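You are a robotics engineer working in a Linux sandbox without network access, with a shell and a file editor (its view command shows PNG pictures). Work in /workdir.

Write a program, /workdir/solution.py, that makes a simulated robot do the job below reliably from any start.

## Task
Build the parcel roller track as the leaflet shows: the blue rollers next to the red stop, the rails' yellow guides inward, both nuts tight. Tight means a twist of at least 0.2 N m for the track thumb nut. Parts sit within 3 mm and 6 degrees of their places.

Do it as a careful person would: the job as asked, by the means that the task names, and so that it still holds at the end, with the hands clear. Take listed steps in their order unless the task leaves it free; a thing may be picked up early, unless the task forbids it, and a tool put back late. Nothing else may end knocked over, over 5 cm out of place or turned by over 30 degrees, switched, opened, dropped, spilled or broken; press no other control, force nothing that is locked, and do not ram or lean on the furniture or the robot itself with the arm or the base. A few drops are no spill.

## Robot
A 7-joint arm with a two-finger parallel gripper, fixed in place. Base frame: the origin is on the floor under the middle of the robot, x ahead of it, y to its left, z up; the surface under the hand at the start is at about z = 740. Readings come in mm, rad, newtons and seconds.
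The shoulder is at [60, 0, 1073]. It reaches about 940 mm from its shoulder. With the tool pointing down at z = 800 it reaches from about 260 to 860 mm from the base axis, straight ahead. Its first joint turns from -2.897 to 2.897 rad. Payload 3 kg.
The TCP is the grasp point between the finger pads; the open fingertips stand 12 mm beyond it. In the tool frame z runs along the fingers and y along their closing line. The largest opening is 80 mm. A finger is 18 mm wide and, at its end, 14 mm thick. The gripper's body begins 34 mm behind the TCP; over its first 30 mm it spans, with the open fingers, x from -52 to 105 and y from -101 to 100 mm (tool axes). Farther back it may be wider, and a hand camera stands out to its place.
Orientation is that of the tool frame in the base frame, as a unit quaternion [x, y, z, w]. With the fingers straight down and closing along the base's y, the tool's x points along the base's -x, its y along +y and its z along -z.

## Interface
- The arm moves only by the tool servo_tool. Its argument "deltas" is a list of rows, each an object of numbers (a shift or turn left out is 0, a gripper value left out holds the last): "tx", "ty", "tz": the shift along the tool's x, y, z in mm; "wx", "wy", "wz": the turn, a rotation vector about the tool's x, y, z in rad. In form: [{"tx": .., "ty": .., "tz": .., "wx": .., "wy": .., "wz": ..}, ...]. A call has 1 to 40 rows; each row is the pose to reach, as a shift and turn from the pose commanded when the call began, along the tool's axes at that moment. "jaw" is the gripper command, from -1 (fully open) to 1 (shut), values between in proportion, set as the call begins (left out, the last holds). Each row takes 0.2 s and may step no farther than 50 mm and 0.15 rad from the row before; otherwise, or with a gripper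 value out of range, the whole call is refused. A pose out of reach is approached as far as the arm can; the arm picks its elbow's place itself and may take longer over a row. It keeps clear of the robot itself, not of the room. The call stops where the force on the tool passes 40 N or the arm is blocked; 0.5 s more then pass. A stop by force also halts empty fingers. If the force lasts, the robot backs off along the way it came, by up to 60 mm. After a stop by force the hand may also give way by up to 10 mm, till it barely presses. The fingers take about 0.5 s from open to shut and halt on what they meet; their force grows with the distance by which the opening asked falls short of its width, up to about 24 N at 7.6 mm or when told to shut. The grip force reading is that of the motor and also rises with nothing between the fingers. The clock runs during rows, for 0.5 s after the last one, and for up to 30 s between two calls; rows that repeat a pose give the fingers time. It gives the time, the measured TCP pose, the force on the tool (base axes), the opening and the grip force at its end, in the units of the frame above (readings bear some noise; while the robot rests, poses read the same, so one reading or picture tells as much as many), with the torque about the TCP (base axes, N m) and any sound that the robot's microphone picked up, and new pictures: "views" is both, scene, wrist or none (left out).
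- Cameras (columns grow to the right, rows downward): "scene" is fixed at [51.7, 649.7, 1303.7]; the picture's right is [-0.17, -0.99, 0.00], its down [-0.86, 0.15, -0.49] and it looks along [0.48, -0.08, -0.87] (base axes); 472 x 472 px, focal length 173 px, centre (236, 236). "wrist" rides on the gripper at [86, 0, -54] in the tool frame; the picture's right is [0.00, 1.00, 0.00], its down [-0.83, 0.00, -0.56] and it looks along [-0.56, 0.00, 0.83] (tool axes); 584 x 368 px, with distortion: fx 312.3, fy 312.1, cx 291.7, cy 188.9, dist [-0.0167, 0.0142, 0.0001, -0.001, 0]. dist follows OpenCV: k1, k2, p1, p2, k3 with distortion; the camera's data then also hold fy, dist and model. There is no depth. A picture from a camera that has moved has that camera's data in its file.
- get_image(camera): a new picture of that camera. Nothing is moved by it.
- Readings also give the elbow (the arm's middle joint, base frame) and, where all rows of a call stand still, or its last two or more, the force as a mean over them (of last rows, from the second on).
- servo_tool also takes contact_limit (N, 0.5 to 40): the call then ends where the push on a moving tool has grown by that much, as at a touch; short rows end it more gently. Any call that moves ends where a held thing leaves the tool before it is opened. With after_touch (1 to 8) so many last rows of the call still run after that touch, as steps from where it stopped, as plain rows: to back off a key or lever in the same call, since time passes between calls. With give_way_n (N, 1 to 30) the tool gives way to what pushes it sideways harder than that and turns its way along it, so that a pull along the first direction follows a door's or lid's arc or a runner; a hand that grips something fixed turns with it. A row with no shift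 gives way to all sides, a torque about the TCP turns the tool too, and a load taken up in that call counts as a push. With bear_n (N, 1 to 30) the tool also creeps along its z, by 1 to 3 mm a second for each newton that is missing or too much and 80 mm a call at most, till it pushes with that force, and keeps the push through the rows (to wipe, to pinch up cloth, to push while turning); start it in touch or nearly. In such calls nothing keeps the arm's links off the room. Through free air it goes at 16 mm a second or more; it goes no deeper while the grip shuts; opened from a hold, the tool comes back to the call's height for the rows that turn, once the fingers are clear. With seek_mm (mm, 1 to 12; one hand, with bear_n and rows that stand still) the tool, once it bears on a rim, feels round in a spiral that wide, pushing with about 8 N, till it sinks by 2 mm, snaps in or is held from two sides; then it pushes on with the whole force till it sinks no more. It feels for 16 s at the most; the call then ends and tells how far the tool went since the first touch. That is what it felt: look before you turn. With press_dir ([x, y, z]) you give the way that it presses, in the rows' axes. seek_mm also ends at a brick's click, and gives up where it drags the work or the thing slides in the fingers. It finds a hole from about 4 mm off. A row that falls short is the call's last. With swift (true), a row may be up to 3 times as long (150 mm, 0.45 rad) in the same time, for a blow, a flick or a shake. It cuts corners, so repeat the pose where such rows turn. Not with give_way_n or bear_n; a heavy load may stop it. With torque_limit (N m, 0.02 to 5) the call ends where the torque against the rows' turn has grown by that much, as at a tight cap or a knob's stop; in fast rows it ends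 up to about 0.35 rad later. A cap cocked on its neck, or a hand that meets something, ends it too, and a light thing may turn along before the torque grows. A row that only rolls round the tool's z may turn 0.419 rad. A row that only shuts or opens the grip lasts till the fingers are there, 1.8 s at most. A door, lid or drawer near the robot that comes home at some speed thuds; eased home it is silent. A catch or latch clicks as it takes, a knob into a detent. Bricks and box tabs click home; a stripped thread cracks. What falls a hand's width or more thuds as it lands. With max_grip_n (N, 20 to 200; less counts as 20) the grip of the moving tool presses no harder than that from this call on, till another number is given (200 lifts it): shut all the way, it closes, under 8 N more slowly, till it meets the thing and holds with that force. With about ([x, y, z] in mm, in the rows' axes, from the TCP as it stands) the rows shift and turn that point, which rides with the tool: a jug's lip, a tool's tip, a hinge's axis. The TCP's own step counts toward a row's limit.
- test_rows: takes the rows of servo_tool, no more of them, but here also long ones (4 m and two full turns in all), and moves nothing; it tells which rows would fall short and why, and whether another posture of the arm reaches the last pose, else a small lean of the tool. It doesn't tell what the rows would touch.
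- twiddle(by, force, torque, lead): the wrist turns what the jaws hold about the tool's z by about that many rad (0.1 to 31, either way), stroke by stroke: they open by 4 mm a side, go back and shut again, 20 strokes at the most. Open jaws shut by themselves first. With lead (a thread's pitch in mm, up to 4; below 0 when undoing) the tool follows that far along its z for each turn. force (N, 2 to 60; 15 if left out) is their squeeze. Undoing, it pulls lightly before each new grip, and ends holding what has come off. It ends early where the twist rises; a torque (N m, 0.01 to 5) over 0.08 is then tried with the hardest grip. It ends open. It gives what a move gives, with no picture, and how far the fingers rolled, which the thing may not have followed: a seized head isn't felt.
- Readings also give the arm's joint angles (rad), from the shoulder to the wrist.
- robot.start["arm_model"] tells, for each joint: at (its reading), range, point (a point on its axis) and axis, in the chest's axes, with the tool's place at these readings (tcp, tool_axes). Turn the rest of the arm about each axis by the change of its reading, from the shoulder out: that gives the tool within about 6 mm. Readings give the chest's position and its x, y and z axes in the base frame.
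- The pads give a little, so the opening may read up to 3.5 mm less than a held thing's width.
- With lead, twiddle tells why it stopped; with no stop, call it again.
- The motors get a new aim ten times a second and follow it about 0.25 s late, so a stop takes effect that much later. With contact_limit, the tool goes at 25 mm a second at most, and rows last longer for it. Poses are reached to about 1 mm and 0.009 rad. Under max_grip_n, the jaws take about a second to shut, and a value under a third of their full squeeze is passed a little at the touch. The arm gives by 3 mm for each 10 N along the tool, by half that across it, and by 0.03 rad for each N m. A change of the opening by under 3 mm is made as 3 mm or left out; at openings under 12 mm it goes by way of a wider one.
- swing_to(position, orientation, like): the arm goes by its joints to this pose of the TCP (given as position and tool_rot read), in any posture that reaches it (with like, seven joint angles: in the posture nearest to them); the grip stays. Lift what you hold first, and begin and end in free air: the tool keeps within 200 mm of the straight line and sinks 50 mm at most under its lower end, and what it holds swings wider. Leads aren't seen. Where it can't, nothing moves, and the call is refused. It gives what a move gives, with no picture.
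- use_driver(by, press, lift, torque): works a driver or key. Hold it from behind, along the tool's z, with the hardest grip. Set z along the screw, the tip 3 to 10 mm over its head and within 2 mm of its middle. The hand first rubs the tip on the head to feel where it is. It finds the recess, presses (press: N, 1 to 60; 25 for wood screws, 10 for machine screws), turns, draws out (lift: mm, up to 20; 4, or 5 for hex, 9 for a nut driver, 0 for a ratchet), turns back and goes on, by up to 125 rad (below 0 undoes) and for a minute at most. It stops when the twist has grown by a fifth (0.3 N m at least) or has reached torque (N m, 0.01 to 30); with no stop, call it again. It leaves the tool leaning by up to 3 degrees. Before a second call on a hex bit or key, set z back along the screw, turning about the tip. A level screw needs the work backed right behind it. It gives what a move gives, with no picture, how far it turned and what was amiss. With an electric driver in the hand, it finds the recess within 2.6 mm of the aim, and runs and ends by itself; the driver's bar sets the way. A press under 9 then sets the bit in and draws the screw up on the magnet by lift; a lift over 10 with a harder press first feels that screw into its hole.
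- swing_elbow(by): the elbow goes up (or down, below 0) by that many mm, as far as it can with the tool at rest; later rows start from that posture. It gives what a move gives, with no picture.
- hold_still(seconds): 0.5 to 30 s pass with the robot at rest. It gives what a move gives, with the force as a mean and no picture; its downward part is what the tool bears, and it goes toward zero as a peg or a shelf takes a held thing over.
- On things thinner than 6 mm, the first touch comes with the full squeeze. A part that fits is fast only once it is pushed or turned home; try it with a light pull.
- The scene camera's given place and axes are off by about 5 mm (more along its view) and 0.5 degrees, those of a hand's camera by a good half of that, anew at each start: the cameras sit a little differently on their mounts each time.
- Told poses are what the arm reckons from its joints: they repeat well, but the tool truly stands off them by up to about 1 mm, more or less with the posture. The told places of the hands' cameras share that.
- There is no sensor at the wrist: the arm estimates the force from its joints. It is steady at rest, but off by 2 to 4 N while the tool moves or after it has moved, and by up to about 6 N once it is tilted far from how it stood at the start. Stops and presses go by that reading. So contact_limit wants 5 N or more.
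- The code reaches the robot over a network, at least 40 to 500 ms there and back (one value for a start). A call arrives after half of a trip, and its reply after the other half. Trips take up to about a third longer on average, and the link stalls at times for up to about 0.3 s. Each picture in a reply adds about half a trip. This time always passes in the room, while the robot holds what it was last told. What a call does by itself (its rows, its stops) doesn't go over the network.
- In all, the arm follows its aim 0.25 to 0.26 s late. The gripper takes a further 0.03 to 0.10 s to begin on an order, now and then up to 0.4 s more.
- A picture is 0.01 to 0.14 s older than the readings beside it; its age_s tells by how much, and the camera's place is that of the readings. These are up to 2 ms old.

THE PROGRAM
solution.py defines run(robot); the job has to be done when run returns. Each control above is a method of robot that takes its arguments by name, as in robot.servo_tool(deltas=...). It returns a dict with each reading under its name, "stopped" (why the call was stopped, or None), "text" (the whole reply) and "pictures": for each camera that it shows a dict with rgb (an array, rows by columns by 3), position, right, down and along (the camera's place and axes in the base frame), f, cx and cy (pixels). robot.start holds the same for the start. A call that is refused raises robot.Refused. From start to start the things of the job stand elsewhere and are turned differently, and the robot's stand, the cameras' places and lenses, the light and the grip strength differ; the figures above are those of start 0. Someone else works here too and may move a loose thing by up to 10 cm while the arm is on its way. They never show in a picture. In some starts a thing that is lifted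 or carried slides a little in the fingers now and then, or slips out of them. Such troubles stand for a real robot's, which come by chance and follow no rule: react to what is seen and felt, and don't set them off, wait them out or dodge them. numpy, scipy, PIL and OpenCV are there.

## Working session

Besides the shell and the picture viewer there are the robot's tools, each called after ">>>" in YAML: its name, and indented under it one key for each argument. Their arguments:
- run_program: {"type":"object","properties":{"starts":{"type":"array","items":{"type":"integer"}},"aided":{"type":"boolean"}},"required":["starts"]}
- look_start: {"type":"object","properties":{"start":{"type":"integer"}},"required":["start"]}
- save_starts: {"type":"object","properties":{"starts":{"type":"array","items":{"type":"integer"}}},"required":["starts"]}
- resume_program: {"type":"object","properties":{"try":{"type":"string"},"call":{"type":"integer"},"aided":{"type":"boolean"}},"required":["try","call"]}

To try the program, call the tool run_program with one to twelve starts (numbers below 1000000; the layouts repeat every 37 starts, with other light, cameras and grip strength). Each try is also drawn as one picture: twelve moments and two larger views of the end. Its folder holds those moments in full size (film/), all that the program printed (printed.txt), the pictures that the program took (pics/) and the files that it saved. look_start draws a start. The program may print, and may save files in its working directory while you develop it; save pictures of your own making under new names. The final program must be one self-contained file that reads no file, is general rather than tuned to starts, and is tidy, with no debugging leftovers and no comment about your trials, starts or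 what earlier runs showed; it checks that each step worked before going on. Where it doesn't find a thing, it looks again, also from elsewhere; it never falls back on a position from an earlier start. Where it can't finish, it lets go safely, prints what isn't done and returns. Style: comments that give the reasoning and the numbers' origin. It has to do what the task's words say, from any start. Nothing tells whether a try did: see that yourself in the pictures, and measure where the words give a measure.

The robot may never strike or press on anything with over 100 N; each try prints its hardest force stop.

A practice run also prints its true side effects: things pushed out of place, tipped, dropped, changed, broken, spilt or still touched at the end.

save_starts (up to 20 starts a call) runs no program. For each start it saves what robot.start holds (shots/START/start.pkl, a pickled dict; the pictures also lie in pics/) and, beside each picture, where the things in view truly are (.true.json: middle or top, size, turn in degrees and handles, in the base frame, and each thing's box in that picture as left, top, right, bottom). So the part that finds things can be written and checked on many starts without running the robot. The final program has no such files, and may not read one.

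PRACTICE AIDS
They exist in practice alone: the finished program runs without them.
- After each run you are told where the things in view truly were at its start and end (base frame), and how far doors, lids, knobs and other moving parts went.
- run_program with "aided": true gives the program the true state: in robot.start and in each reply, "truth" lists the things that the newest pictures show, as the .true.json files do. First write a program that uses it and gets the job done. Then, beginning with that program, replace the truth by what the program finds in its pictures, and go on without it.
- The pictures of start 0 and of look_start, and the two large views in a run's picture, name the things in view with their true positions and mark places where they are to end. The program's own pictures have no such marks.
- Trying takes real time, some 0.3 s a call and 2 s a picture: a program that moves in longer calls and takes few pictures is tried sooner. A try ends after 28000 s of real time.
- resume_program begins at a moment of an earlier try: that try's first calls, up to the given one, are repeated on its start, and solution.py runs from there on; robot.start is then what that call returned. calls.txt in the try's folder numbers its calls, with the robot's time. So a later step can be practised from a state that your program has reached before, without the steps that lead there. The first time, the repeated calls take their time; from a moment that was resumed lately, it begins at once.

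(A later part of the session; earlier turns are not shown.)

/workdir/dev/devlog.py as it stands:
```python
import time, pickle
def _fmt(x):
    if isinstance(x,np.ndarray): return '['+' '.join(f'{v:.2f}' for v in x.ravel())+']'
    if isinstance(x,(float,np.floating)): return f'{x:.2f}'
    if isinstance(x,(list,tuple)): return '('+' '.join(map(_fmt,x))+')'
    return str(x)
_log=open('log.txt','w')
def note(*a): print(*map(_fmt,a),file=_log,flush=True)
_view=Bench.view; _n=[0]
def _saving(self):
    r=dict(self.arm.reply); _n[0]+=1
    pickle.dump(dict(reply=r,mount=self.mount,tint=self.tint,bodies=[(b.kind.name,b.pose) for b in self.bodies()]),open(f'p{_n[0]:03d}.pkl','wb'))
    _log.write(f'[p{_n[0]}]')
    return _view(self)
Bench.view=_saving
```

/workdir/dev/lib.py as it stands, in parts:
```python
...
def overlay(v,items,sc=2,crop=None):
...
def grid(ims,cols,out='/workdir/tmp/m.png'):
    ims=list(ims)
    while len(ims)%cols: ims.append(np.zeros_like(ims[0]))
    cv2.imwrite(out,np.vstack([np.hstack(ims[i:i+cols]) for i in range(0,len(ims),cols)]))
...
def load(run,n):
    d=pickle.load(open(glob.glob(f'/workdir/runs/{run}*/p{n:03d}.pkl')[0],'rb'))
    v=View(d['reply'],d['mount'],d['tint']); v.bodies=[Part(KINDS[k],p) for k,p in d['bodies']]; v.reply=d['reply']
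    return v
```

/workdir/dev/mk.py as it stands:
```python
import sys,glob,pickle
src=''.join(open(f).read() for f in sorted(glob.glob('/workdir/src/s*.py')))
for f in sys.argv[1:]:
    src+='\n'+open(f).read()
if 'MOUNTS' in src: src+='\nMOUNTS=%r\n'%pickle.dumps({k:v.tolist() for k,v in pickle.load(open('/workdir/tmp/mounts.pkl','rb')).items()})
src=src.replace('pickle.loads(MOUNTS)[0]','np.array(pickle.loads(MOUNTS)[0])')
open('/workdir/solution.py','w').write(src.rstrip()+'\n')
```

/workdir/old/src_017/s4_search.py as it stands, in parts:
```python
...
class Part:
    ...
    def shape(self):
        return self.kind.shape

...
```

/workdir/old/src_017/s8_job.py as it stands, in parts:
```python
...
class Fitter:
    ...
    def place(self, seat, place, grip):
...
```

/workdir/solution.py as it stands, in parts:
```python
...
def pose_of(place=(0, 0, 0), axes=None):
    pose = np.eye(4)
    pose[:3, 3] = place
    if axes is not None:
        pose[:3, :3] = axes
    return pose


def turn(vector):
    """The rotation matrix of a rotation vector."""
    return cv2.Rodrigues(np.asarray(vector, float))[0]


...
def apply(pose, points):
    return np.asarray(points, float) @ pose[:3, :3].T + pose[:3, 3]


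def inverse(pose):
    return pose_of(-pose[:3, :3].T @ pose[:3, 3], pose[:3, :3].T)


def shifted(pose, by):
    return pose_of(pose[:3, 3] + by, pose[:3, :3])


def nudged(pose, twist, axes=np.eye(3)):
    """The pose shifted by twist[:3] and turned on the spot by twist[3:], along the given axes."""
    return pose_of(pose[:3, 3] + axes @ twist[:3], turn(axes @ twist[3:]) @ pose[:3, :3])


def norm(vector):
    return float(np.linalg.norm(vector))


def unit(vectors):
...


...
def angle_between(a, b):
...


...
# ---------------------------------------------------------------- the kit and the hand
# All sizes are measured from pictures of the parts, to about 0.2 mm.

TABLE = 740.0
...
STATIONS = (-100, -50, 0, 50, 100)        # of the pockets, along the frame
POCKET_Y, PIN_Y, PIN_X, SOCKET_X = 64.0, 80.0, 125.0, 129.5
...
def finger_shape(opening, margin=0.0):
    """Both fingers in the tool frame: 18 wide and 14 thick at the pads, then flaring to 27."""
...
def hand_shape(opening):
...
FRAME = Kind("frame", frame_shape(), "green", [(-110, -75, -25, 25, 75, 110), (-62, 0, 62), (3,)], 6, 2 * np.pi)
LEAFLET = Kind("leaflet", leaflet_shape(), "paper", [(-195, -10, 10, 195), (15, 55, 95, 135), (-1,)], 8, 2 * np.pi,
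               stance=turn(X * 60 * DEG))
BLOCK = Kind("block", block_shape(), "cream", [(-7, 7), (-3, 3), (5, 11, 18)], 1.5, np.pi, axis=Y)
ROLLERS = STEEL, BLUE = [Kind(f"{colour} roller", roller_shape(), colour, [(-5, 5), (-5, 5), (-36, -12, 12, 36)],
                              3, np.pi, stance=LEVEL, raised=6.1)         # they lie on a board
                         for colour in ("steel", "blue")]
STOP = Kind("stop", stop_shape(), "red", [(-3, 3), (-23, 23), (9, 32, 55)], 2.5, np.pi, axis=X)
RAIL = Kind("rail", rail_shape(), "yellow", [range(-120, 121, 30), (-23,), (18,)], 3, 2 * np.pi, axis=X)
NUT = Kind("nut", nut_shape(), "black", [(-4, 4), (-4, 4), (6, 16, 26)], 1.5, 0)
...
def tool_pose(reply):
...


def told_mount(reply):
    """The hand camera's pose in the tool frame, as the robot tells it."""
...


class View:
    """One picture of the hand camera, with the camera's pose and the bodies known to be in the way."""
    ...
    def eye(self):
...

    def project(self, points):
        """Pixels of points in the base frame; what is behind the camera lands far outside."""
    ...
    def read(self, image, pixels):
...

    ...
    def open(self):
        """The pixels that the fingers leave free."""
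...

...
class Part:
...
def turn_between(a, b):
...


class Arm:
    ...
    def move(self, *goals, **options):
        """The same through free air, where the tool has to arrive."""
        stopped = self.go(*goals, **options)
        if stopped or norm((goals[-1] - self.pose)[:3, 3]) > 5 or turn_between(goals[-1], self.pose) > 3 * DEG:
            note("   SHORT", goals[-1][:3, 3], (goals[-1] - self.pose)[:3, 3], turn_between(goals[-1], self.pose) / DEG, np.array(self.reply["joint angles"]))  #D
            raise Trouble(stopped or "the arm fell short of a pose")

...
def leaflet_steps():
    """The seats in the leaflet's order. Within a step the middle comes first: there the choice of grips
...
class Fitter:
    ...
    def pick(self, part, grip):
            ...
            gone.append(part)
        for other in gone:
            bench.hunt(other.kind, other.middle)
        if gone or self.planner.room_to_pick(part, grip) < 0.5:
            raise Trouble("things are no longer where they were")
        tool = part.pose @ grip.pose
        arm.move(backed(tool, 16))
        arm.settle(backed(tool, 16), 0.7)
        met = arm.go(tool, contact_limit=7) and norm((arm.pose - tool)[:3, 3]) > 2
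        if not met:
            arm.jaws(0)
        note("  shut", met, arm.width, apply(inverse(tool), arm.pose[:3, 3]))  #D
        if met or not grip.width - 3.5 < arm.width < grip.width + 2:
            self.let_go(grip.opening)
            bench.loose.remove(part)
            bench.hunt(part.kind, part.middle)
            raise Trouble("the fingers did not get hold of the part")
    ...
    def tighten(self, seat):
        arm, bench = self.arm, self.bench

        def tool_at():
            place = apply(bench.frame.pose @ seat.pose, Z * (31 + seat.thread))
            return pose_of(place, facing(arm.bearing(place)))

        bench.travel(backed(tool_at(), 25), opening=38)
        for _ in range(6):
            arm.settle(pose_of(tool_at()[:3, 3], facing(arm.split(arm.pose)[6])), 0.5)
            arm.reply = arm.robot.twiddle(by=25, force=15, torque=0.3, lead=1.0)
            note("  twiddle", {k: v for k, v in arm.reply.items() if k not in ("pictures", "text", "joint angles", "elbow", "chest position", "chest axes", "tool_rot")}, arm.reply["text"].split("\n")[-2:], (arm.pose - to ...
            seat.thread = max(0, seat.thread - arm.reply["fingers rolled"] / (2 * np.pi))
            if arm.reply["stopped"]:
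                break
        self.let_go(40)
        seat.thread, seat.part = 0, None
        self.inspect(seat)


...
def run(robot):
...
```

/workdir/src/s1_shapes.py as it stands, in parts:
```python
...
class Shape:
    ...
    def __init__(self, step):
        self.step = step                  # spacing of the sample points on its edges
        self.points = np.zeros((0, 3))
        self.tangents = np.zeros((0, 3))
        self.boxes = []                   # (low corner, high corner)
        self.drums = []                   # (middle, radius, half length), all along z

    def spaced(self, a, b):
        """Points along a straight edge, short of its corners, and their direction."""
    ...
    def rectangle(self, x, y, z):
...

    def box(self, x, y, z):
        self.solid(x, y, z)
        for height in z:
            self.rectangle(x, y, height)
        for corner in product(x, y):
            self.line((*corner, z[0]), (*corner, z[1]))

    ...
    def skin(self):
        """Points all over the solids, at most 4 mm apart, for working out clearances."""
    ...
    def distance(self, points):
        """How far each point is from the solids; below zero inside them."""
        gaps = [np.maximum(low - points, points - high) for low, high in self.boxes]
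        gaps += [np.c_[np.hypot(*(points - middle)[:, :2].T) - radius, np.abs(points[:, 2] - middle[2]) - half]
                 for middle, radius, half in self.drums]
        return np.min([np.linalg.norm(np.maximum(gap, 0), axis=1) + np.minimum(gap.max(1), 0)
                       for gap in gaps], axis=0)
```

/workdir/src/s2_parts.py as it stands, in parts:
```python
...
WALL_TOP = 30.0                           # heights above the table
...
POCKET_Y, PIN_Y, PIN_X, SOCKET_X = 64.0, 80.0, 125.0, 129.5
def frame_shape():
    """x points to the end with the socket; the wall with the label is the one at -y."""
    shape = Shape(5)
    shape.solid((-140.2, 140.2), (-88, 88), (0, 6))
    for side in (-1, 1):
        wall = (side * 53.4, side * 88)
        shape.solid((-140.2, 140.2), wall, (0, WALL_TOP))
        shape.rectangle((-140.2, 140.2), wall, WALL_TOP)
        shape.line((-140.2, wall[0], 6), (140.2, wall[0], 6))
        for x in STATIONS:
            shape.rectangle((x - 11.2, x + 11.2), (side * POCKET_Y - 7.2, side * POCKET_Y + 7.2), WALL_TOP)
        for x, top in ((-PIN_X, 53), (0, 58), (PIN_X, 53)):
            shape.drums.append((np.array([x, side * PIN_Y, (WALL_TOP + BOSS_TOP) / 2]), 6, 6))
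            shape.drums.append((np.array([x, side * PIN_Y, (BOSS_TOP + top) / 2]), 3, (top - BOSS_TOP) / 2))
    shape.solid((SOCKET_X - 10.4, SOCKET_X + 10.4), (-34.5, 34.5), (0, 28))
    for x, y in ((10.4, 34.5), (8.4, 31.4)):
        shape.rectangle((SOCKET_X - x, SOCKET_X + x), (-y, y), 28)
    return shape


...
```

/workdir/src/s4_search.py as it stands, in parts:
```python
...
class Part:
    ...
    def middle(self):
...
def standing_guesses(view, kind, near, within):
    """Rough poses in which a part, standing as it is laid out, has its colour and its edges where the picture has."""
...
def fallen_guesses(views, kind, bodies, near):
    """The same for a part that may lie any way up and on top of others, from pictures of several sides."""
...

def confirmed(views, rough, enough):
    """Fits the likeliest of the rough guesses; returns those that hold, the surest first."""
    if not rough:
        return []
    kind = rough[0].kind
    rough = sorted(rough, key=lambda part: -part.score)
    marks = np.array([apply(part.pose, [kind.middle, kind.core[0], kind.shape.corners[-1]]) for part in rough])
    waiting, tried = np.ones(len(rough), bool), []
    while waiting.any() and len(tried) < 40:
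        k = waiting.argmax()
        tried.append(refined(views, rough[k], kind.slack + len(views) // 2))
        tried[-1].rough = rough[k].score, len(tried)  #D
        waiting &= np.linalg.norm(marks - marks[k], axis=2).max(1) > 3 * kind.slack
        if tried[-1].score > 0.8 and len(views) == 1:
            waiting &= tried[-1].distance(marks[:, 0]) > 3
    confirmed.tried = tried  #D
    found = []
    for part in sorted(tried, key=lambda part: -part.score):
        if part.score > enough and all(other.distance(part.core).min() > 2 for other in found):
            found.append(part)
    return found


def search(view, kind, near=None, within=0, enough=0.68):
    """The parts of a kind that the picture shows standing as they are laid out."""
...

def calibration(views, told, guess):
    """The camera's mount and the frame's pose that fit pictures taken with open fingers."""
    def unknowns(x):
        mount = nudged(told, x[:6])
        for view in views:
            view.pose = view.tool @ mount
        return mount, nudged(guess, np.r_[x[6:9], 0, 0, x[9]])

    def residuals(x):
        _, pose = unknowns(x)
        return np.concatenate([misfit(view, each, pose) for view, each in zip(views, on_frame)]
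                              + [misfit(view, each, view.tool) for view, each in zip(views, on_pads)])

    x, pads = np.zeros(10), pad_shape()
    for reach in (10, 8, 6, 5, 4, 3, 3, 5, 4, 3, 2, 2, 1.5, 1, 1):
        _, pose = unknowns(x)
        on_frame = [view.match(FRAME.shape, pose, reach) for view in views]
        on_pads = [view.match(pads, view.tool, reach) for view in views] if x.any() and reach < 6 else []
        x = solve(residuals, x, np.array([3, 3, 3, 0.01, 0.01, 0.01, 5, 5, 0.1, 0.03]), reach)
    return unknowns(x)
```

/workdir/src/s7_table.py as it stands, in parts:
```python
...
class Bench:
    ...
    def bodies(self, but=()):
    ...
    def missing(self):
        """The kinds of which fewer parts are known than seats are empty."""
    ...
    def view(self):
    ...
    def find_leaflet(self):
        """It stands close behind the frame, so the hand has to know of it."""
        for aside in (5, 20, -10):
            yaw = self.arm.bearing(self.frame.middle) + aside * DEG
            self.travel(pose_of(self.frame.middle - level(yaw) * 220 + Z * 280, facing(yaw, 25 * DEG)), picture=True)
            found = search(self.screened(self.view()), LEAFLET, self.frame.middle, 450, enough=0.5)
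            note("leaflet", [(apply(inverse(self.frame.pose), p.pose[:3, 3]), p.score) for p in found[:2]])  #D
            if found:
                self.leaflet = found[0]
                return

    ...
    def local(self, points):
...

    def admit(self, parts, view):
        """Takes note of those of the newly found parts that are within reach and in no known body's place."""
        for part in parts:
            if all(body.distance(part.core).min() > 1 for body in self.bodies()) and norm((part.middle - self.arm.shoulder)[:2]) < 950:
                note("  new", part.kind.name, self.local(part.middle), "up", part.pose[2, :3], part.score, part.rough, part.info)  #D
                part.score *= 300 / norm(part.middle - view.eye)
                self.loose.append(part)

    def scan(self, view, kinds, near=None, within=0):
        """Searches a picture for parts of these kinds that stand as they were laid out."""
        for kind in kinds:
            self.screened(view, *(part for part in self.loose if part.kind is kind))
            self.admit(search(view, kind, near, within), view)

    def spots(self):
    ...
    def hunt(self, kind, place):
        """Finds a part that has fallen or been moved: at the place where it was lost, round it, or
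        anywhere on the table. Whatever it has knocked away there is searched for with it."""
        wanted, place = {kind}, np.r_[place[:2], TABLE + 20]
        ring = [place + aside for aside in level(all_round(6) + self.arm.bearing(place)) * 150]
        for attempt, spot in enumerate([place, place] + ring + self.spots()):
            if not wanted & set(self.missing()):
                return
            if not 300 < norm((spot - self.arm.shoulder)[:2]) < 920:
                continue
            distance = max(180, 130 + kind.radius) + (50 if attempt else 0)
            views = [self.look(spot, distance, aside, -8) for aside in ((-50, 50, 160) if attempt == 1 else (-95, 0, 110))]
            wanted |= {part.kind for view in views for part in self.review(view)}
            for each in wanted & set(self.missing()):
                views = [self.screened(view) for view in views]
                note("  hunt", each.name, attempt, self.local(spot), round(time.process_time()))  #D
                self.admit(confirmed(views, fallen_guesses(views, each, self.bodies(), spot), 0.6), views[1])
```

>>> run_program:
  starts: [3,2]

```text
start 3: the program crashed; ended at 20 s after 5 calls; force stops 0; side effects: none; picture: runs/018_start3/film.png
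truly, at the start (base frame, mm): track frame middle [348.0, 604.0, 769.0], turned -53.0 degrees; bearing block middle [346.0, 315.0, 751.0], turned -62.0 degrees; bearing block middle [389.0, 266.0, 751.0], turned -62.0 degrees; bearing block middle [397.0, 203.0, 751.0], turned -56.0 degrees; bearing block middle [373.0, 343.0, 751.0], turned -68.0 degrees; bearing block middle [393.0, 307.0, 751.0], turned -41.0 degrees; bearing block middle [454.0, 288.0, 751.0], turned -42.0 degrees; bearing block middle [520.0, 414.0, 751.0], turned -56.0 degrees; bearing block middle [399.0, 383.0, 751.0], turned -80.0 degrees; bearing block middle [448.0, 352.0, 751.0], turned -32.0 degrees; bearing block middle [457.0, 400.0, 751.0], turned -37.0 degrees; steel roller middle [22.0, 697.0, 759.0], turned 42.0 degrees; steel roller middle [64.0, 735.0, 759.0], turned 42.0 degrees; steel roller middle [147.0, 810.0, 759.0], turned 42.0 degrees; blue brake roller middle [-19.0, 659.0, 759.0], turned 42.0 degrees; blue brake roller middle [105.0, 772.0, 759.0], turned 42.0 degrees
truly, at the end (base frame, mm): track frame middle [348.0, 604.0, 769.0], turned -53.0 degrees; bearing block middle [346.0, 315.0, 751.0], turned -62.0 degrees; bearing block middle [389.0, 266.0, 751.0], turned -62.0 degrees; bearing block middle [397.0, 203.0, 751.0], turned -56.0 degrees; bearing block middle [373.0, 343.0, 751.0], turned -68.0 degrees; bearing block middle [393.0, 307.0, 751.0], turned -41.0 degrees; bearing block middle [454.0, 288.0, 751.0], turned -42.0 degrees; bearing block middle [399.0, 383.0, 751.0], turned -80.0 degrees; bearing block middle [448.0, 352.0, 751.0], turned -32.0 degrees; bearing block middle [457.0, 400.0, 751.0], turned -37.0 degrees; steel roller middle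 [22.0, 697.0, 759.0], turned 42.0 degrees; steel roller middle [64.0, 735.0, 759.0], turned 42.0 degrees; steel roller middle [147.0, 810.0, 759.0], turned 42.0 degrees; blue brake roller middle [-19.0, 659.0, 759.0], turned 42.0 degrees; blue brake roller middle [105.0, 772.0, 759.0], turned 42.0 degrees; guide rail middle [199.0, 404.0, 751.0], turned -49.0 degrees
Traceback (most recent call last):
  File "solution.py", line 1688, in run
    bench.find_frame()
    ~~~~~~~~~~~~~~~~^^
  File "solution.py", line 1234, in find_frame
    if self.calibrate(frame):
       ~~~~~~~~~~~~~~^^^^^^^
  File "solution.py", line 1242, in calibrate
    mount, pose = calibration(views, self.mount, frame.pose)
                  ~~~~~~~~~~~^^^^^^^^^^^^^^^^^^^^^^^^^^^^^^^
  File "solution.py", line 851, in calibration
    on_pads = [view.match(pads, view.tool, reach) for view in views] if x.any() and reach < 6 else []
               ~~~~~~~~~~^^^^^^^^^^^^^^^^^^^^^^^^
  File "solution.py", line 574, in match
    points, pixels, normals = self.outline(shape, pose)
                              ~~~~~~~~~~~~^^^^^^^^^^^^^
  File "solution.py", line 475, in outline
    points, tangents = shape.outline(apply(inverse(pose), self.eye))
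                       ~~~~~~~~~~~~~^^^^^^^^^^^^^^^^^^^^^^^^^^^^^^^^
  File "solution.py", line 185, in outline
    seen = ~self.hides(points, eye)
            ~~~~~~~~~~^^^^^^^^^^^^^
  File "solution.py", line 155, in hides
    close = through(self.corners.min(0), self.corners.max(0))
                    ^^^^^^^^^^^^
  File "solution.py", line 213, in corners
    return np.vstack(self.hulls)
           ~~~~~~~~~^^^^^^^^^^^^
ValueError: need at least one array to concatenate

start 2: the program crashed; ended at 21 s after 5 calls; force stops 0; side effects: none; picture: runs/018_start2/film.png
truly, at the start (base frame, mm): track frame middle [384.0, 609.0, 769.0], turned -42.0 degrees; bearing block middle [366.0, 309.0, 751.0], turned -51.0 degrees; bearing block middle [307.0, 348.0, 751.0], turned -58.0 degrees; bearing block middle [544.0, 267.0, 751.0], turned -71.0 degrees; bearing block middle [360.0, 391.0, 751.0], turned -45.0 degrees; bearing block middle [401.0, 330.0, 751.0], turned -43.0 degrees; bearing block middle [425.0, 301.0, 751.0], turned -49.0 degrees; bearing block middle [519.0, 459.0, 751.0], turned -70.0 degrees; bearing block middle [432.0, 349.0, 751.0], turned -80.0 degrees; bearing block middle [560.0, 375.0, 751.0], turned -53.0 degrees; bearing block middle [517.0, 405.0, 751.0], turned -54.0 degrees; steel roller middle [33.0, 677.0, 759.0], turned 56.0 degrees; steel roller middle [64.0, 724.0, 759.0], turned 56.0 degrees; steel roller middle [127.0, 816.0, 759.0], turned 56.0 degrees; blue brake roller middle [1.0, 631.0, 759.0], turned 56.0 degrees; blue brake roller middle [96.0, 770.0, 759.0], turned 56.0 degrees
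truly, at the end (base frame, mm): track frame middle [384.0, 609.0, 769.0], turned -42.0 degrees; bearing block middle [366.0, 309.0, 751.0], turned -51.0 degrees; bearing block middle [307.0, 348.0, 751.0], turned -58.0 degrees; bearing block middle [544.0, 267.0, 751.0], turned -71.0 degrees; bearing block middle [360.0, 391.0, 751.0], turned -45.0 degrees; bearing block middle [401.0, 330.0, 751.0], turned -43.0 degrees; bearing block middle [425.0, 301.0, 751.0], turned -49.0 degrees; bearing block middle [519.0, 459.0, 751.0], turned -70.0 degrees; bearing block middle [432.0, 349.0, 751.0], turned -80.0 degrees; bearing block middle [560.0, 375.0, 751.0], turned -53.0 degrees; bearing block middle [517.0, 405.0, 751.0], turned -54.0 degrees; steel roller middle [33.0, 677.0, 759.0], turned 56.0 degrees; steel roller middle [64.0, 724.0, 759.0], turned 56.0 degrees; steel roller middle [127.0, 816.0, 759.0], turned 56.0 degrees; blue brake roller middle [1.0, 631.0, 759.0], turned 56.0 degrees; blue brake roller middle [96.0, 770.0, 759.0], turned 56.0 degrees
Traceback (most recent call last):
  File "solution.py", line 1688, in run
    bench.find_frame()
    ~~~~~~~~~~~~~~~~^^
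  File "solution.py", line 1234, in find_frame
    if self.calibrate(frame):
       ~~~~~~~~~~~~~~^^^^^^^
  File "solution.py", line 1242, in calibrate
    mount, pose = calibration(views, self.mount, frame.pose)
                  ~~~~~~~~~~~^^^^^^^^^^^^^^^^^^^^^^^^^^^^^^^
  File "solution.py", line 851, in calibration
    on_pads = [view.match(pads, view.tool, reach) for view in views] if x.any() and reach < 6 else []
               ~~~~~~~~~~^^^^^^^^^^^^^^^^^^^^^^^^
  File "solution.py", line 574, in match
    points, pixels, normals = self.outline(shape, pose)
                              ~~~~~~~~~~~~^^^^^^^^^^^^^
  File "solution.py", line 475, in outline
    points, tangents = shape.outline(apply(inverse(pose), self.eye))
                       ~~~~~~~~~~~~~^^^^^^^^^^^^^^^^^^^^^^^^^^^^^^^^
  File "solution.py", line 185, in outline
    seen = ~self.hides(points, eye)
            ~~~~~~~~~~^^^^^^^^^^^^^
  File "solution.py", line 155, in hides
    close = through(self.corners.min(0), self.corners.max(0))
                    ^^^^^^^^^^^^
  File "solution.py", line 213, in corners
    return np.vstack(self.hulls)
           ~~~~~~~~~^^^^^^^^^^^^
ValueError: need at least one array to concatenate
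```

```bash
cd /workdir; python - <<'E'
def sub(f,a,b,n=1):
    s=open(f).read(); assert a in s,(f,a); open(f,'w').write(s.replace(a,b,n))
sub('src/s1_shapes.py',"        return np.vstack(self.hulls)\n","        return np.vstack(self.hulls or [self.points])\n")
E
cat > dev/mock.py <<'E'
# Offline stand-in for the robot: kinematics, a ray-cast picture, crude contacts.  usage: mock.py SEED [DROP_RATE] [flags]
import sys,os,time,json,glob,pickle,warnings
os.makedirs('/workdir/tmp/mock',exist_ok=True); os.chdir('/workdir/tmp/mock')
for f in glob.glob('p*.pkl'): os.remove(f)
exec(compile(open('/workdir/solution.py').read(),'solution.py','exec'))
seed=int(sys.argv[1]); rate=float(sys.argv[2]) if len(sys.argv)>2 else 0; flags=sys.argv[3:]; rng=np.random.default_rng(seed)
d=pickle.load(open(glob.glob(f'/workdir/runs/017_start{1+seed%4}/p030.pkl')[0].replace('p030','p0%02d'%{1:12,2:20,3:20,4:20}[1+seed%4]),'rb'))
K={k.name:k for k in (FRAME,BLOCK,STEEL,BLUE,STOP,RAIL,NUT,LEAFLET)}
world=[Part(K[k],p) for k,p in d['bodies']]; FR=world[0]
start=pickle.load(open('/workdir/shots/1/start.pkl','rb')); MOUNT=nudged(told_mount(start),np.r_[rng.normal(0,2,3),rng.normal(0,.004,3)])
FR.pose[2,3]=TABLE
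def paint(kind):
    sh=kind.shape
    if kind is FRAME:
        g=(45,100,70); B=[((-140.2,-88,0),(140.2,88,6))]
        for s in (-1,1):
            bx=lambda x,y,z:B.append(tuple(np.sort(np.array([x,(s*y[0],s*y[1]),z],float),axis=1).T))
            bx((-140.2,140.2),(53.4,56.8),(0,30)); bx((-140.2,140.2),(71.2,88),(0,30)); bx((-140.2,140.2),(53.4,88),(0,20))
            xs=[-140.2]+[x+k for x in STATIONS for k in (-11.2,11.2)]+[140.2]
            for a,b in zip(xs[::2],xs[1::2]): bx((a,b),(56.8,71.2),(0,30))
            bx((SOCKET_X-10.4,SOCKET_X+10.4),(31.4,34.5),(0,28)); bx((SOCKET_X+s*8.4,SOCKET_X+s*10.4),(-34.5,34.5),(0,28))
        return [(b,g) for b in B],[(x,(110,115,120)) for x in sh.drums]
    c={BLOCK:(215,205,180),STEEL:(150,152,158),BLUE:(35,75,170),STOP:(170,35,35),NUT:(40,41,44),LEAFLET:(205,200,185),RAIL:(200,205,215)}[kind]
    bc=[c]*len(sh.boxes); dc=[c]*len(sh.drums)
    if kind is RAIL: bc[1]=(200,160,30)
    if kind in ROLLERS: dc[1]=(25,25,25); dc[2]=(190,190,195)
    return list(zip(sh.boxes,bc)),list(zip(sh.drums,dc))
PAINT={k:paint(k) for k in K.values()}; L=unit(np.array([.35,-.2,.9]))
def render(reply):
    v=View(reply,MOUNT); H,W=368,584; S=2
    if not hasattr(render,'r'):
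        px=(np.mgrid[:H*S,:W*S][::-1].reshape(2,-1).T+.5)/S-.5; render.r=(v.rays(px)@v.pose[:3,:3]).reshape(H*S,W*S,3).astype('f4')
    rays=render.r; depth=(TABLE-v.eye[2])/np.minimum(rays@v.pose[2,:3].astype('f4'),-1e-3); im=np.zeros((H*S,W*S,3),'f4')+np.float32([128,135,140])
    fs=finger_shape(reply['width'])
    items=[(PAINT[b.kind],b.pose,b.kind) for b in world]+[(([(b,(50,48,48) if i%4==0 else (170,172,178)) for i,b in enumerate(fs.boxes)],[]),v.tool,None)]
    for (boxes,drums),pose,kind in items:
        R=pose[:3,:3].T@v.pose[:3,:3]; e=apply(inverse(pose),v.eye); light=pose[:3,:3].T@L
        for geo,col in boxes+drums:
            lo,hi=(np.array(geo[0]),np.array(geo[1])) if len(geo)==2 else (geo[0]-(geo[1],geo[1],geo[2]),geo[0]+(geo[1],geo[1],geo[2]))
            px=(v.project(apply(pose,list(product(*zip(lo,hi)))))+.5)*S; a=np.clip(px.min(0)-6,0,[W*S,H*S]).astype(int); b=np.clip(px.max(0)+6,0,[W*S,H*S]).astype(int)
            if (b<=a).any(): continue
            sl=np.s_[a[1]:b[1],a[0]:b[0]]; r=rays[sl]@R.T.astype('f4'); r[np.abs(r)<1e-7]=1e-7
            t0,t1=(lo-e).astype('f4')/r,(hi-e).astype('f4')/r; tn,tf=np.minimum(t0,t1),np.maximum(t0,t1)
            if len(geo)==2:
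                t=tn.max(2); hit=t<tf.min(2); n=-np.sign(r)*(tn==t[...,None])
            else:
                s=(e-geo[0])[:2]; sq=(r[...,:2]**2).sum(2); ne=-(r[...,:2]@s)/sq; ins=ne**2-(s@s-geo[1]**2)/sq; ch=np.sqrt(np.maximum(ins,0))
                t=np.maximum(ne-ch,tn[...,2]); hit=(ins>0)&(t<np.minimum(ne+ch,tf[...,2]))
                n=np.where((ne-ch>tn[...,2])[...,None],np.dstack([(s+r[...,:2]*t[...,None])/geo[1],0*t]),-np.sign(r)*Z)
            hit&=(t>1)&(t<depth[sl]); sh=0.62+0.42*(n[hit]@light)
            if kind is STEEL: sh=sh*(1+.45*np.sin(7*n[hit]@light))
            if kind is FRAME: sh=sh*(0.55+0.015*np.minimum(30,e[2]+(r[...,2]*t)[hit]))
            depth[sl][hit]=t[hit]; im[sl][hit]=sh[:,None]*col
    im=cv2.GaussianBlur(cv2.resize(im,(W,H),interpolation=cv2.INTER_AREA),(0,0),.6)+rng.normal(0,1.2,(H,W,1))
    return np.clip(im,0,255).astype('u1')
SEATS=leaflet_steps()
def ground(p,but):
    z=TABLE; q=apply(p.pose,p.shape.skin[::2])
    for b in world:
        if b is but or b.kind is LEAFLET or norm(b.middle-p.middle)>b.kind.radius+p.kind.radius+80: continue
        s=b.skin; h={}
        for c,zz in zip(map(tuple,np.rint(s[:,:2]/4)),s[:,2]): h[c]=max(h.get(c,0),zz)
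        z=max([z]+[h[c]-(zz-p.bottom) for c,zz in zip(map(tuple,np.rint(q[:,:2]/4)),q[:,2]) if c in h])
    return z
def seat_of(p):
    for s in SEATS:
        if s.kind is p.kind or s.kind in ROLLERS and p.kind in ROLLERS:
            o=inverse(FR.pose@s.pose)@p.pose; m=FR.pose[:3,:3].T@(p.middle-apply(FR.pose@s.pose,p.kind.middle))
            if norm(m[:2])<3 and -6<m[2]<30 and (p.kind in ROLLERS or o[2,2]>.99): return s,m[2]-s.thread
    return None,None
def settle_part(p,scatter=0):
    s,dz=seat_of(p)
    if s and not scatter: p.pose=shifted(p.pose,-Z*dz); return
    A=p.pose[:3,:3]
    if scatter and p.kind is not RAIL: A=turn(Z*rng.normal(0,.5))@(Rotation.random(random_state=rng.integers(1e6)).as_matrix() if p.kind not in ROLLERS else A)
    ups=[Z] if p.kind is RAIL else [unit(A[2]*(1,1,0))] if p.kind in ROLLERS else [Z,-Z,unit(unit(A[2]*(1,1,0))*.974+Z*.225)] if p.kind is NUT else [X,-X,Y,-Y,Z,-Z]
    up=max(ups,key=lambda u:A[2]@u); w=np.cross(A@up,Z); A=turn(unit(w)*angle_between(A@up,Z))@A
    p.pose=p.kind.pose(p.middle+rng.normal(0,scatter+1e-6,3),A); p.pose=shifted(p.pose,Z*(ground(p,p)-p.bottom))
    print('   mock: rests',p.kind.name,apply(inverse(FR.pose),p.middle).round(),A[2].round(2))
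class Robot:
    class Refused(Exception): pass
    def __init__(s): s.start=start; s.pose=tool_pose(start); s.width=80.; s.held=None; s.t=0; s.fall=None; s.calls=0; s.moved=False
    def reply(s,stopped=None,views=None):
        s.calls+=1; r=dict(position=list(s.pose[:3,3]),tool_rot=list(Rotation.from_matrix(s.pose[:3,:3]).as_quat()),width=s.width,time_s=s.t,stopped=stopped,text='',contact_force=[0,0,0],pictures={}); r['joint angles']=[0]*7
        if views=='wrist': r['pictures']={'wrist':dict(start['pictures']['wrist'])}; r['pictures']['wrist']['rgb']=render(r)
        return r
    def test_rows(s,deltas): return dict(text='',stopped=None)
    def twiddle(s,by,**k):
        s.width=40; r=s.reply(); p=min(world,key=lambda b:norm(b.middle-s.pose[:3,3])); left=apply(inverse(FR.pose),p.pose[:3,3])[2]-46; dz=min(left,2.6)
        p.pose=shifted(p.pose,-Z*dz); s.pose=shifted(s.pose,-Z*dz); r=s.reply('the twist reached the torque asked: it is tight' if left<2.6 else None); r['fingers rolled']=dz*2*np.pi; return r
    def servo_tool(s,deltas,jaw=None,views=None,**o):
        assert 1<=len(deltas)<=40; base=s.pose; last=np.eye(4); stopped=None; json.dumps([deltas,o,jaw])
        if jaw is not None:
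            w=40*(1-jaw)
            if s.held and w>s.width: p,s.held=s.held,None; settle_part(p)
            if not s.held and w<s.width:
                for p in world[2:]:
                    q=apply(inverse(s.pose),p.skin); q=q[(np.abs(q[:,0])<9)&(q[:,2]>-6)&(q[:,2]<12)&(np.abs(q[:,1])<s.width/2+1)]
                    if len(q) and np.ptp(q[:,1])>w:
                        s.held=p; s.hold=shifted(inverse(s.pose)@p.pose,-Y*(q[:,1].max()+q[:,1].min())/2); w=np.ptp(q[:,1])-1; s.fall=rng.integers(3,30) if rng.random()<rate else None; s.jam='jam' in flags and rng.random()<.25; break
            s.width=w
        for row in deltas:
            st=pose_of([row['tx'],row['ty'],row['tz']],turn([row['wx'],row['wy'],row['wz']]))
            if norm((st-last)[:3,3])>50 or turn_between(st,last)>0.15: print('REFUSED',norm((st-last)[:3,3]),turn_between(st,last)); raise s.Refused('step')
            last=st; s.pose=base@st; s.t+=.2
            if s.held:
                p=s.held; p.pose=s.pose@s.hold; se,dz=seat_of(p); up=max(TABLE-p.bottom,(9*s.jam-dz) if se else 0)
                if up>0: s.pose=shifted(s.pose,Z*up); p.pose=s.pose@s.hold; stopped='force' if 'contact_limit' in o and up>1 else None
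                if not se:
                    for b in world:
                        if b is not p and norm(b.middle-p.middle)<b.kind.radius+p.kind.radius and b.distance(p.skin[::2]).min()<-1.5: print('   mock: LOAD HITS',b.kind.name,apply(inverse(FR.pose),p.middle).round())
                if s.fall is not None:
                    s.fall-=1
                    if s.fall<0: s.held=None; s.width=0; settle_part(p,0 if se else 8); stopped='the held thing left the tool'
            hand=hand_shape(round(s.width))
            for b in world:
                if b is not s.held and norm(b.middle-s.pose[:3,3])<b.kind.radius+200:
                    q=apply(inverse(s.pose),b.skin[::2]); g=hand.distance(q).min()
                    if g<-0.7: print('   mock: HAND HITS',b.kind.name,round(g,1),apply(inverse(FR.pose),s.pose[:3,3]).round())
            if apply(s.pose,hand.corners)[:,2].min()<TABLE-.5: print('   mock: HAND HITS table')
            if stopped: break
        s.t+=.5; return s.reply(stopped,views)
robot=Robot(); t=time.time(); run(robot)
print('mock end',round(robot.t),'s',robot.calls,'calls',round(time.time()-t),'real; seated',sum(seat_of(p)[0] is not None and abs(seat_of(p)[1]+seat_of(p)[0].thread)<2.5 for p in world[2:]),'of',len(world)-2)
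E
python dev/mk.py dev/devlog.py; timeout 550 python dev/mock.py 0 0 2>&1 | tail -30; head -c 2500 tmp/mock/log.txt
```

```text
Not done: no grip
mock end 574 s 251 calls 111 real; seated 16 of 20
[p1][p2]frame? [353.79 606.12 743.00] 0.96 ((0.96 0.94 0.00 1.00))
[p3][p4][p5][p6]calibrated [86.89 -1.06 -52.27] (0.97 0.83) [354.55 605.90 740.13] -59.06
[p7]leaflet (([-44.24 469.56 4.97] 0.62) ([-6.54 171.39 4.97] 0.59))
[p8]  new block [300.22 78.17 11.20] up [0.00 0.00 1.00] 0.94 (0.73 2) ((0.94 1.00 0.00 1.00))
  new block [240.98 -63.77 11.20] up [0.00 0.00 1.00] 0.90 (0.61 3) ((0.90 1.00 0.00 0.95))
  new block [208.50 -34.21 11.20] up [0.00 0.00 1.00] 0.80 (0.78 1) ((0.80 1.00 0.00 1.00))
  new stop [303.33 2.21 31.87] up [0.00 0.00 1.00] 1.00 (0.98 1) ((1.00 1.00 0.00 1.00))
  new nut [222.45 39.35 15.87] up [0.00 0.00 1.00] 0.90 (0.91 1) ((0.90 1.00 0.00 1.00))
  new nut [365.06 69.61 15.87] up [0.00 0.00 1.00] 0.88 (0.85 2) ((0.88 1.00 0.00 1.00))
[p9]  new block [297.03 -60.33 11.20] up [0.00 0.00 1.00] 0.91 (0.78 6) ((0.91 1.00 0.00 1.00))
  new block [247.83 -200.82 11.20] up [0.00 0.00 1.00] 0.88 (0.71 7) ((0.88 1.00 0.00 1.00))
  new block [280.51 -103.15 11.20] up [0.00 0.00 1.00] 0.86 (0.67 8) ((0.86 1.00 0.00 1.00))
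  new block [231.98 -96.91 11.20] up [0.00 0.00 1.00] 0.86 (0.79 5) ((0.86 1.00 0.08 1.00))
  new block [231.97 -154.10 11.20] up [0.00 0.00 1.00] 0.85 (0.64 9) ((0.85 1.00 0.00 1.00))
  new block [379.96 -46.45 11.20] up [0.00 0.00 1.00] 0.85 (0.82 1) ((0.85 1.00 0.00 1.00))
  new block [367.63 -152.00 11.20] up [0.00 0.00 1.00] 0.82 (0.79 2) ((0.82 1.00 0.00 1.00))
[p10]  new blue roller [-260.48 -198.46 18.97] up [0.00 1.00 0.00] 0.82 (0.51 1) ((0.98 0.83 0.00 0.56))
[p11]  new steel roller [-261.82 -86.42 18.97] up [0.00 1.00 0.00] 0.93 (0.95 1) ((0.93 0.94 0.00 1.00))
  new steel roller [-261.08 -142.35 18.97] up [0.00 1.00 0.00] 0.90 (0.93 2) ((0.90 0.93 0.00 1.00))
  new steel roller [-263.07 25.31 18.97] up [0.00 1.00 0.00] 0.89 (0.90 3) ((0.89 0.95 0.00 1.00))
  new blue roller [-262.32 -30.50 18.97] up [0.00 1.00 0.00] 0.86 (0.90 1) ((0.86 1.00 0.00 1.00))
[p12][p13][p14][p15][p16][p17][p18][p19][p20][p21][p22][p23][p24][p25][p26][p27][p28][p29][p30][p31][p32][p33][p34]survey Counter({'block': 10, 'steel roller': 3, 'nut': 2, 'blue roller': 2, 'stop': 1})
block at 0 in the far wall 143.90 30
  plan cost 1.00 [231.97 -154.10 11.20] -> [0.00 64.00 20.00] width 20 leans (0 0) yaws (0 -30) room 14.00 5.00
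[p35]  hover [0.18 0.30 0.00] 1.56 ()
  shut None 19.01 [-0.00 0.00 0.00]
[p36]  in hand [-0.31 -0.01 0.05] [-0.02 1.13 -0.16] 0.73
  frame [-0.00 0.05 0.02] 0.01 1.00 175
  press 1.90 [0.00 0.00 0.00]
  down [0.00 
```

```bash
cd /workdir; sed -i 's/self.leaflet = found\[0\]/self.leaflet = min(found, key=lambda board: norm(board.middle - self.frame.middle))/' src/s7_table.py; cat > tmp/a.py <<'E'
exec(open('/workdir/dev/lib.py').read())
v=load('017_start1',9)
print([(p.middle.round(1),round(p.score,2)) for p in search(v,RAIL)])
v=load('../tmp/mock',9)
print([(p.middle.round(1),round(p.score,2)) for p in search(v,RAIL)])
w=load('017_start1',12)
for b in w.bodies:
    if b.kind is RAIL: print(v.read(v.tones,v.project(b.core)).round(2)[4])
grid([overlay(v,[],1),overlay(load('../tmp/mock',36),[],1)],2)
E
python tmp/a.py 2>&1 | sed 's/np.float64//g'; tail -25 tmp/mock/log.txt | cut -c1-220
```

```text
[(array([227.6, 459.1, 758. ]), (0.99)), (array([189.7, 412. , 758. ]), (0.94))]
[]
[ 1.72  0.27 -0.47  0.44]
[ 1.75  0.27 -0.37  0.41]
[p82]  in hand [0.00 -0.01 0.14] [-0.00 -0.02 0.02] 0.85
  frame [-0.01 -0.04 -0.01] 0.01 0.95 67
  press 1.99 [0.00 0.00 0.00]
  down [0.00 0.00 1.98] [0.00 0.00 0.00]
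[p83][p84]  inspect 0.98 ((0.97 0.94 0.00 0.99) (0.99 1.00 0.00 0.93))
  off seat [-0.01 -0.01 0.05] 0.02
red stop 415.90 88
  plan cost 1.10 [303.43 2.20 31.81] -> [129.50 -0.00 6.00] width 14 leans (0 0) yaws (-88 -23) room 49.00 6.90
[p85]  hover [-0.08 -0.03 0.00] 1.96 ()
  shut None 13.00 [0.00 0.00 -0.00]
[p86]  in hand [-0.08 -0.02 0.32] [-0.02 -0.12 -0.01] 0.99
  frame [-0.01 0.05 -0.03] 0.01 0.92 111
  press 2.16 [0.00 0.00 0.00]
  down [0.00 0.00 2.32] [0.00 0.00 0.00]
[p87][p88]  inspect 0.96 ((1.00 1.00 0.00 0.82) (1.00 1.00 0.00 0.70))
  off seat [-0.01 0.00 0.08] 0.06
far rail 438.60 92
[p89][p90][p91][p92][p93][p94][p95][p96][p97][p98][p99][p100][p101][p102][p103][p104][p105][p106][p107][p108][p109][p110][p111][p112][p113][p114][p115]survey Counter({'nut': 2})
[p116][p117][p118]  hunt rail 0 [0.00 -0.00 19.84] 113
  new rail [78.84 -192.80 1.87] up [-0.00 -0.65 -0.76] 0.98 (0.62 12) ((1.00 1.00 0.00 0.85) (0.96 1.00 0.09 1.00))
  new rail [70.35 -183.42 6.15] up [0.00 -0.45 -0.89] 0.97 (0.62 11) ((0.97 1.00 0.00 0.85) (0.97 1.00 0.05 0.87))
  new rail [77.32 -199.01 -9.28] up [0.00 1.00 0.08] 0.94 (0.61 15) ((0.98 1.00 0.00 0.89) (0.98 1.00 0.03 0.70))
  new rail [75.66 -171.22 24.89] up [0.00 0.96 0.29] 0.85 (0.62 14) ((0.84 0.89 0.22 0.93) (0.96 0.83 0.00 0.69))
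  new rail [60.63 -190.34 -0.89] up [-0.00 0.67 -0.74] 0.79 (0.50 26) ((0.99 1.00 0.02 0.89) (0.59 1.00 0.01 0.79))
NOT DONE no grip
```

```bash
cd /workdir; cat > tmp/a.py <<'E'
exec(open('/workdir/dev/lib.py').read())
w=load('017_start1',12)
rails=[(b.shape,b.pose) for b in w.bodies if b.kind is RAIL]
grid([overlay(load('../tmp/mock',n),rails,1) for n in (9,117,36,86)],2)
v=load('../tmp/mock',9); g=standing_guesses(v,RAIL,None,0); print(len(g)); confirmed([v],g,0.6)
print([(p.middle.round(1),round(p.score,2),p.info) for p in confirmed.tried[:3]])
E
python tmp/a.py 2>&1 | sed 's/np.float64//g'
```

```text
780
[(array([227.8, 459.4, 758. ]), (0.53), [(0.53, (1.0), (0.0), 0.84)]), (array([218. , 469.2, 758. ]), (0.45), [(0.46, (1.0), (0.03), 0.8)]), (array([237.2, 450. , 758. ]), (0.45), [(0.45, (1.0), (0.0), 0.93)])]
```

View /workdir/tmp/m.png

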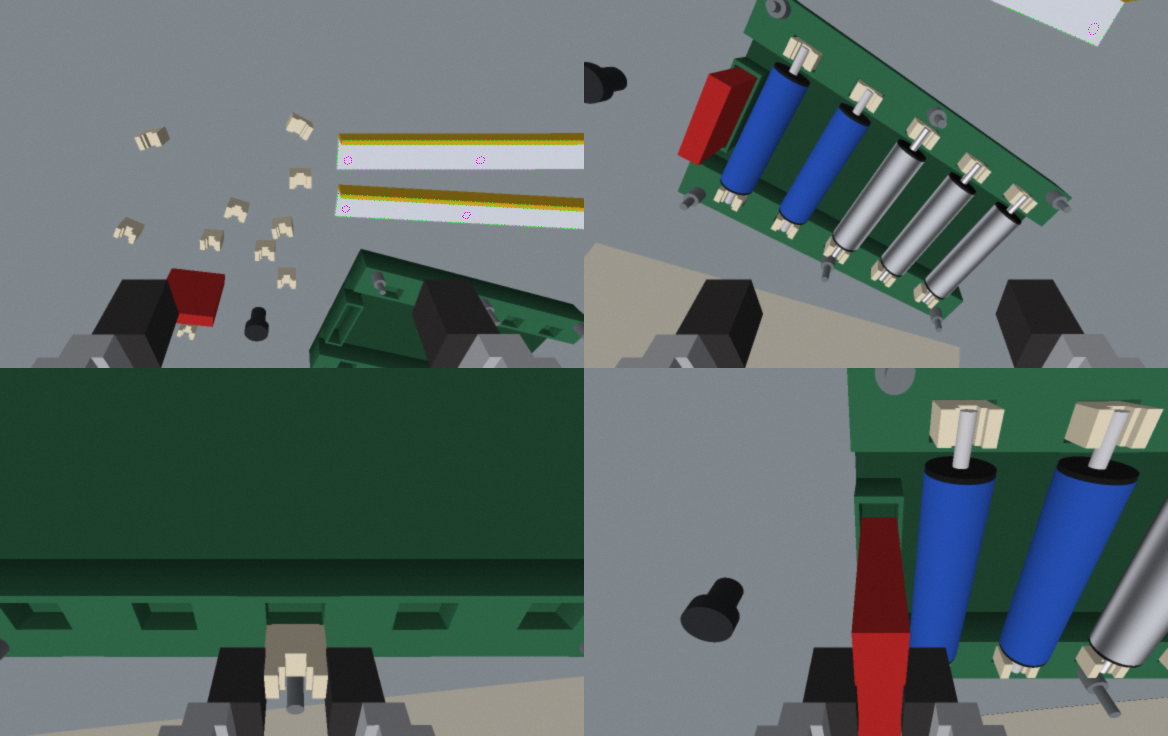

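```bash
cd /workdir; python - <<'E'
def sub(f,a,b,n=1):
    s=open(f).read(); assert a in s,(f,a); open(f,'w').write(s.replace(a,b,n))
sub('dev/mock.py',"    return list(zip(sh.boxes,bc))","    if kind is RAIL: return list(zip(sh.boxes,bc)),[((np.array([x,0,2.]),3.6,2.05),(70,72,75)) for x in (-125,0,125)]\n    return list(zip(sh.boxes,bc))")
sub('src/s1_shapes.py',"        self.drums = []                   # (middle, radius, half length), all along z\n","        self.drums = []                   # (middle, radius, half length), all along z\n        self.hollows = []                 # like boxes; they hide what is in them, but have room for it\n")
sub('src/s1_shapes.py','''    def box(self''','''    def hollow(self, x, y, z):
        self.hollows.append(tuple(np.array([x, y, (z[0], np.inf)]).T))
        self.rectangle(x, y, z[1])

    def box(self''')
sub('src/s1_shapes.py','''        return np.min([np.linalg.norm(np.maximum(gap, 0), axis=1) + np.minimum(gap.max(1), 0)
                       for gap in gaps], axis=0)
''','''        away = np.min([np.linalg.norm(np.maximum(gap, 0), axis=1) + np.minimum(gap.max(1), 0) for gap in gaps], axis=0)
        return np.max([away] + [np.minimum(points - low, high - points).min(1) for low, high in self.hollows], axis=0)
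''')
sub('src/s2_parts.py',"shape.rectangle((x - 11.2, x + 11.2), (side * POCKET_Y - 7.2, side * POCKET_Y + 7.2), WALL_TOP)","shape.hollow((x - 11.2, x + 11.2), (side * POCKET_Y - 7.2, side * POCKET_Y + 7.2), (20, WALL_TOP))")
sub('src/s2_parts.py','''    for x, y in ((10.4, 34.5), (8.4, 31.4)):
        shape.rectangle((SOCKET_X - x, SOCKET_X + x), (-y, y), 28)
''','''    shape.rectangle((SOCKET_X - 10.4, SOCKET_X + 10.4), (-34.5, 34.5), 28)
    shape.hollow((SOCKET_X - 8.4, SOCKET_X + 8.4), (-31.4, 31.4), (6, 28))
''')
sub('src/s4_search.py','''def confirmed(views, rough, enough):
    """Fits the likeliest of the rough guesses; returns those that hold, the surest first."""
''','''def plausibility(part, bodies):
    """0 for a part that would be sunk in the table or a known body, 1 for one that rests
    on them; one that doesn't may still lie on something unknown."""
    skin = part.skin
    gaps = np.min([skin[:, 2] - TABLE] + [body.distance(skin) for body in bodies
                                          if norm(body.middle - part.middle) < body.kind.radius + part.kind.radius], axis=0)
    return 0.0 if np.mean(gaps < -1.5) > 0.02 else 1.0 if gaps.min() < 2.5 else 0.85


def confirmed(views, rough, enough, bodies=None):
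    """Fits the likeliest of the rough guesses; returns those that hold, the surest first."""
''')
sub('src/s4_search.py','''        tried[-1].rough = rough''','''        if bodies is not None:
            tried[-1].score *= plausibility(tried[-1], bodies)
        tried[-1].rough = rough''')
sub('src/s4_search.py','''def calibration(''','''def search_fallen(views, kind, bodies, near):
    """Those that pictures from several sides show round a place, in any pose."""
    return confirmed(views, fallen_guesses(views, kind, bodies, near), 0.6, bodies)


def calibration(''')
sub('src/s7_table.py','''                self.admit(confirmed(views, fallen_guesses(views, each, self.bodies(), spot), 0.6), views[1])
''','''                for part in search_fallen(views, each, self.bodies(), spot):
                    if each in self.missing():
                        self.admit(part, views[1])
''')
sub('src/s7_table.py','''    def admit(self, parts, view):
        """Takes note of those of the newly found parts that are within reach and in no known body's place."""
        for part in parts:
            if all(body.distance(part.core).min() > 1 for body in self.bodies()) and norm((part.middle - self.arm.shoulder)[:2]) < 950:
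                note("  new", part.kind.name, self.local(part.middle), "up", part.pose[2, :3], part.score, part.rough, part.info)  #D
                part.score *= 300 / norm(part.middle - view.eye)
                self.loose.append(part)
''','''    def admit(self, part, view):
        """Takes note of a newly found part, if it is within reach and in no known body's place."""
        if (norm((part.middle - self.arm.shoulder)[:2]) < 950
                and all(body.distance(part.core).min() > 0.5 for body in self.bodies())):
            note("  new", part.kind.name, self.local(part.middle), "up", part.pose[2, :3], part.score, part.rough, part.info)  #D
            part.score *= 300 / norm(part.middle - view.eye)
            self.loose.append(part)
''')
sub('src/s7_table.py',"            self.admit(search(view, kind, near, within), view)\n","            for part in search(view, kind, near, within):\n                self.admit(part, view)\n")
E
python dev/mk.py dev/devlog.py; (timeout 550 python dev/mock.py 0 0.3 2>&1 | tail -30); grep -v "^  frame\|press\|  down\|shut\|in hand\|hover\|off seat\|inspect" tmp/mock/log.txt | tail -n +22 | cut -c1-200 | head -70
```

```text
block at -50 in the far wall: the part slipped out of the fingers
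   mock: rests block [-142. -239.    6.] [-0.  1.  0.]
   mock: HAND HITS block -6.1 [50. 64. 48.]
block at 50 in the far wall: the part slipped out of the fingers
Not done: no grip
mock end 151 s 66 calls 259 real; seated 3 of 20
  new steel roller [-261.09 -142.30 18.97] up [0.00 1.00 0.00] 0.89 (0.93 2) ((0.89 0.93 0.00 1.00))
  new blue roller [-262.31 -30.49 18.97] up [0.00 1.00 0.00] 0.86 (0.90 1) ((0.86 1.00 0.00 1.00))
survey Counter({'block': 10, 'steel roller': 3, 'nut': 2, 'rail': 2, 'blue roller': 2, 'stop': 1})
block at 0 in the far wall 37.50 11
  plan cost 1.00 [231.93 -154.10 11.21] -> [-0.00 64.00 20.00] width 20 leans (0 0) yaws (0 -30) room 11.17 5.00
block at -50 in the far wall 54.20 15
  plan cost 1.02 [240.96 -63.89 11.18] -> [-50.00 64.00 20.00] width 20 leans (0 0) yaws (3 -34) room 10.27 5.00
   stop: the held thing left the tool ()
  DROP block [-50.00 64.00 49.33]
[p16][p17][p18]  hunt block 0 [-50.00 64.00 19.85] 21
  new block [-50.01 63.85 32.65] up [0.00 0.00 -1.00] 0.72 (0.67 3) ((0.81 1.00 0.00 0.65) (0.79 1.00 0.00 0.65) (0.82 1.00 0.00 0.65))
  plan cost 27.23 [-50.01 63.85 32.65] -> [-148.77 -249.82 9.58] width 20 leans (50 30) yaws (147 -90) room 1.03 4.76
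   test_rows {'text': '', 'stopped': None}
[p21][p22][p23]  hunt block 0 [-143.03 -240.25 19.85] 143
  new block [-142.30 -239.04 6.18] up [-0.00 1.00 -0.01] 0.75 (0.86 2) ((0.70 1.00 0.00 1.00) (0.72 1.00 0.00 1.00) (0.83 1.00 0.00 1.00))
  plan cost 1.04 [231.89 -96.94 11.18] -> [-50.00 64.00 20.00] width 20 leans (0 0) yaws (10 -34) room 11.00 5.00
block at 50 in the far wall 123.20 151
  plan cost 1.04 [280.50 -103.29 11.18] -> [50.00 64.00 20.00] width 20 leans (0 0) yaws (-14 -27) room 14.00 5.00
   stop: the held thing left the tool ()
  DROP block [50.00 64.00 33.23]
[p29][p30][p31]  hunt block 0 [50.00 64.00 19.83] 157
  new block [49.97 64.22 32.63] up [0.00 0.03 -1.00] 0.71 (0.76 4) ((0.82 1.00 0.00 0.63) (0.82 1.00 0.00 0.62) (0.76 1.00 0.00 0.67))
NOT DONE no grip
```

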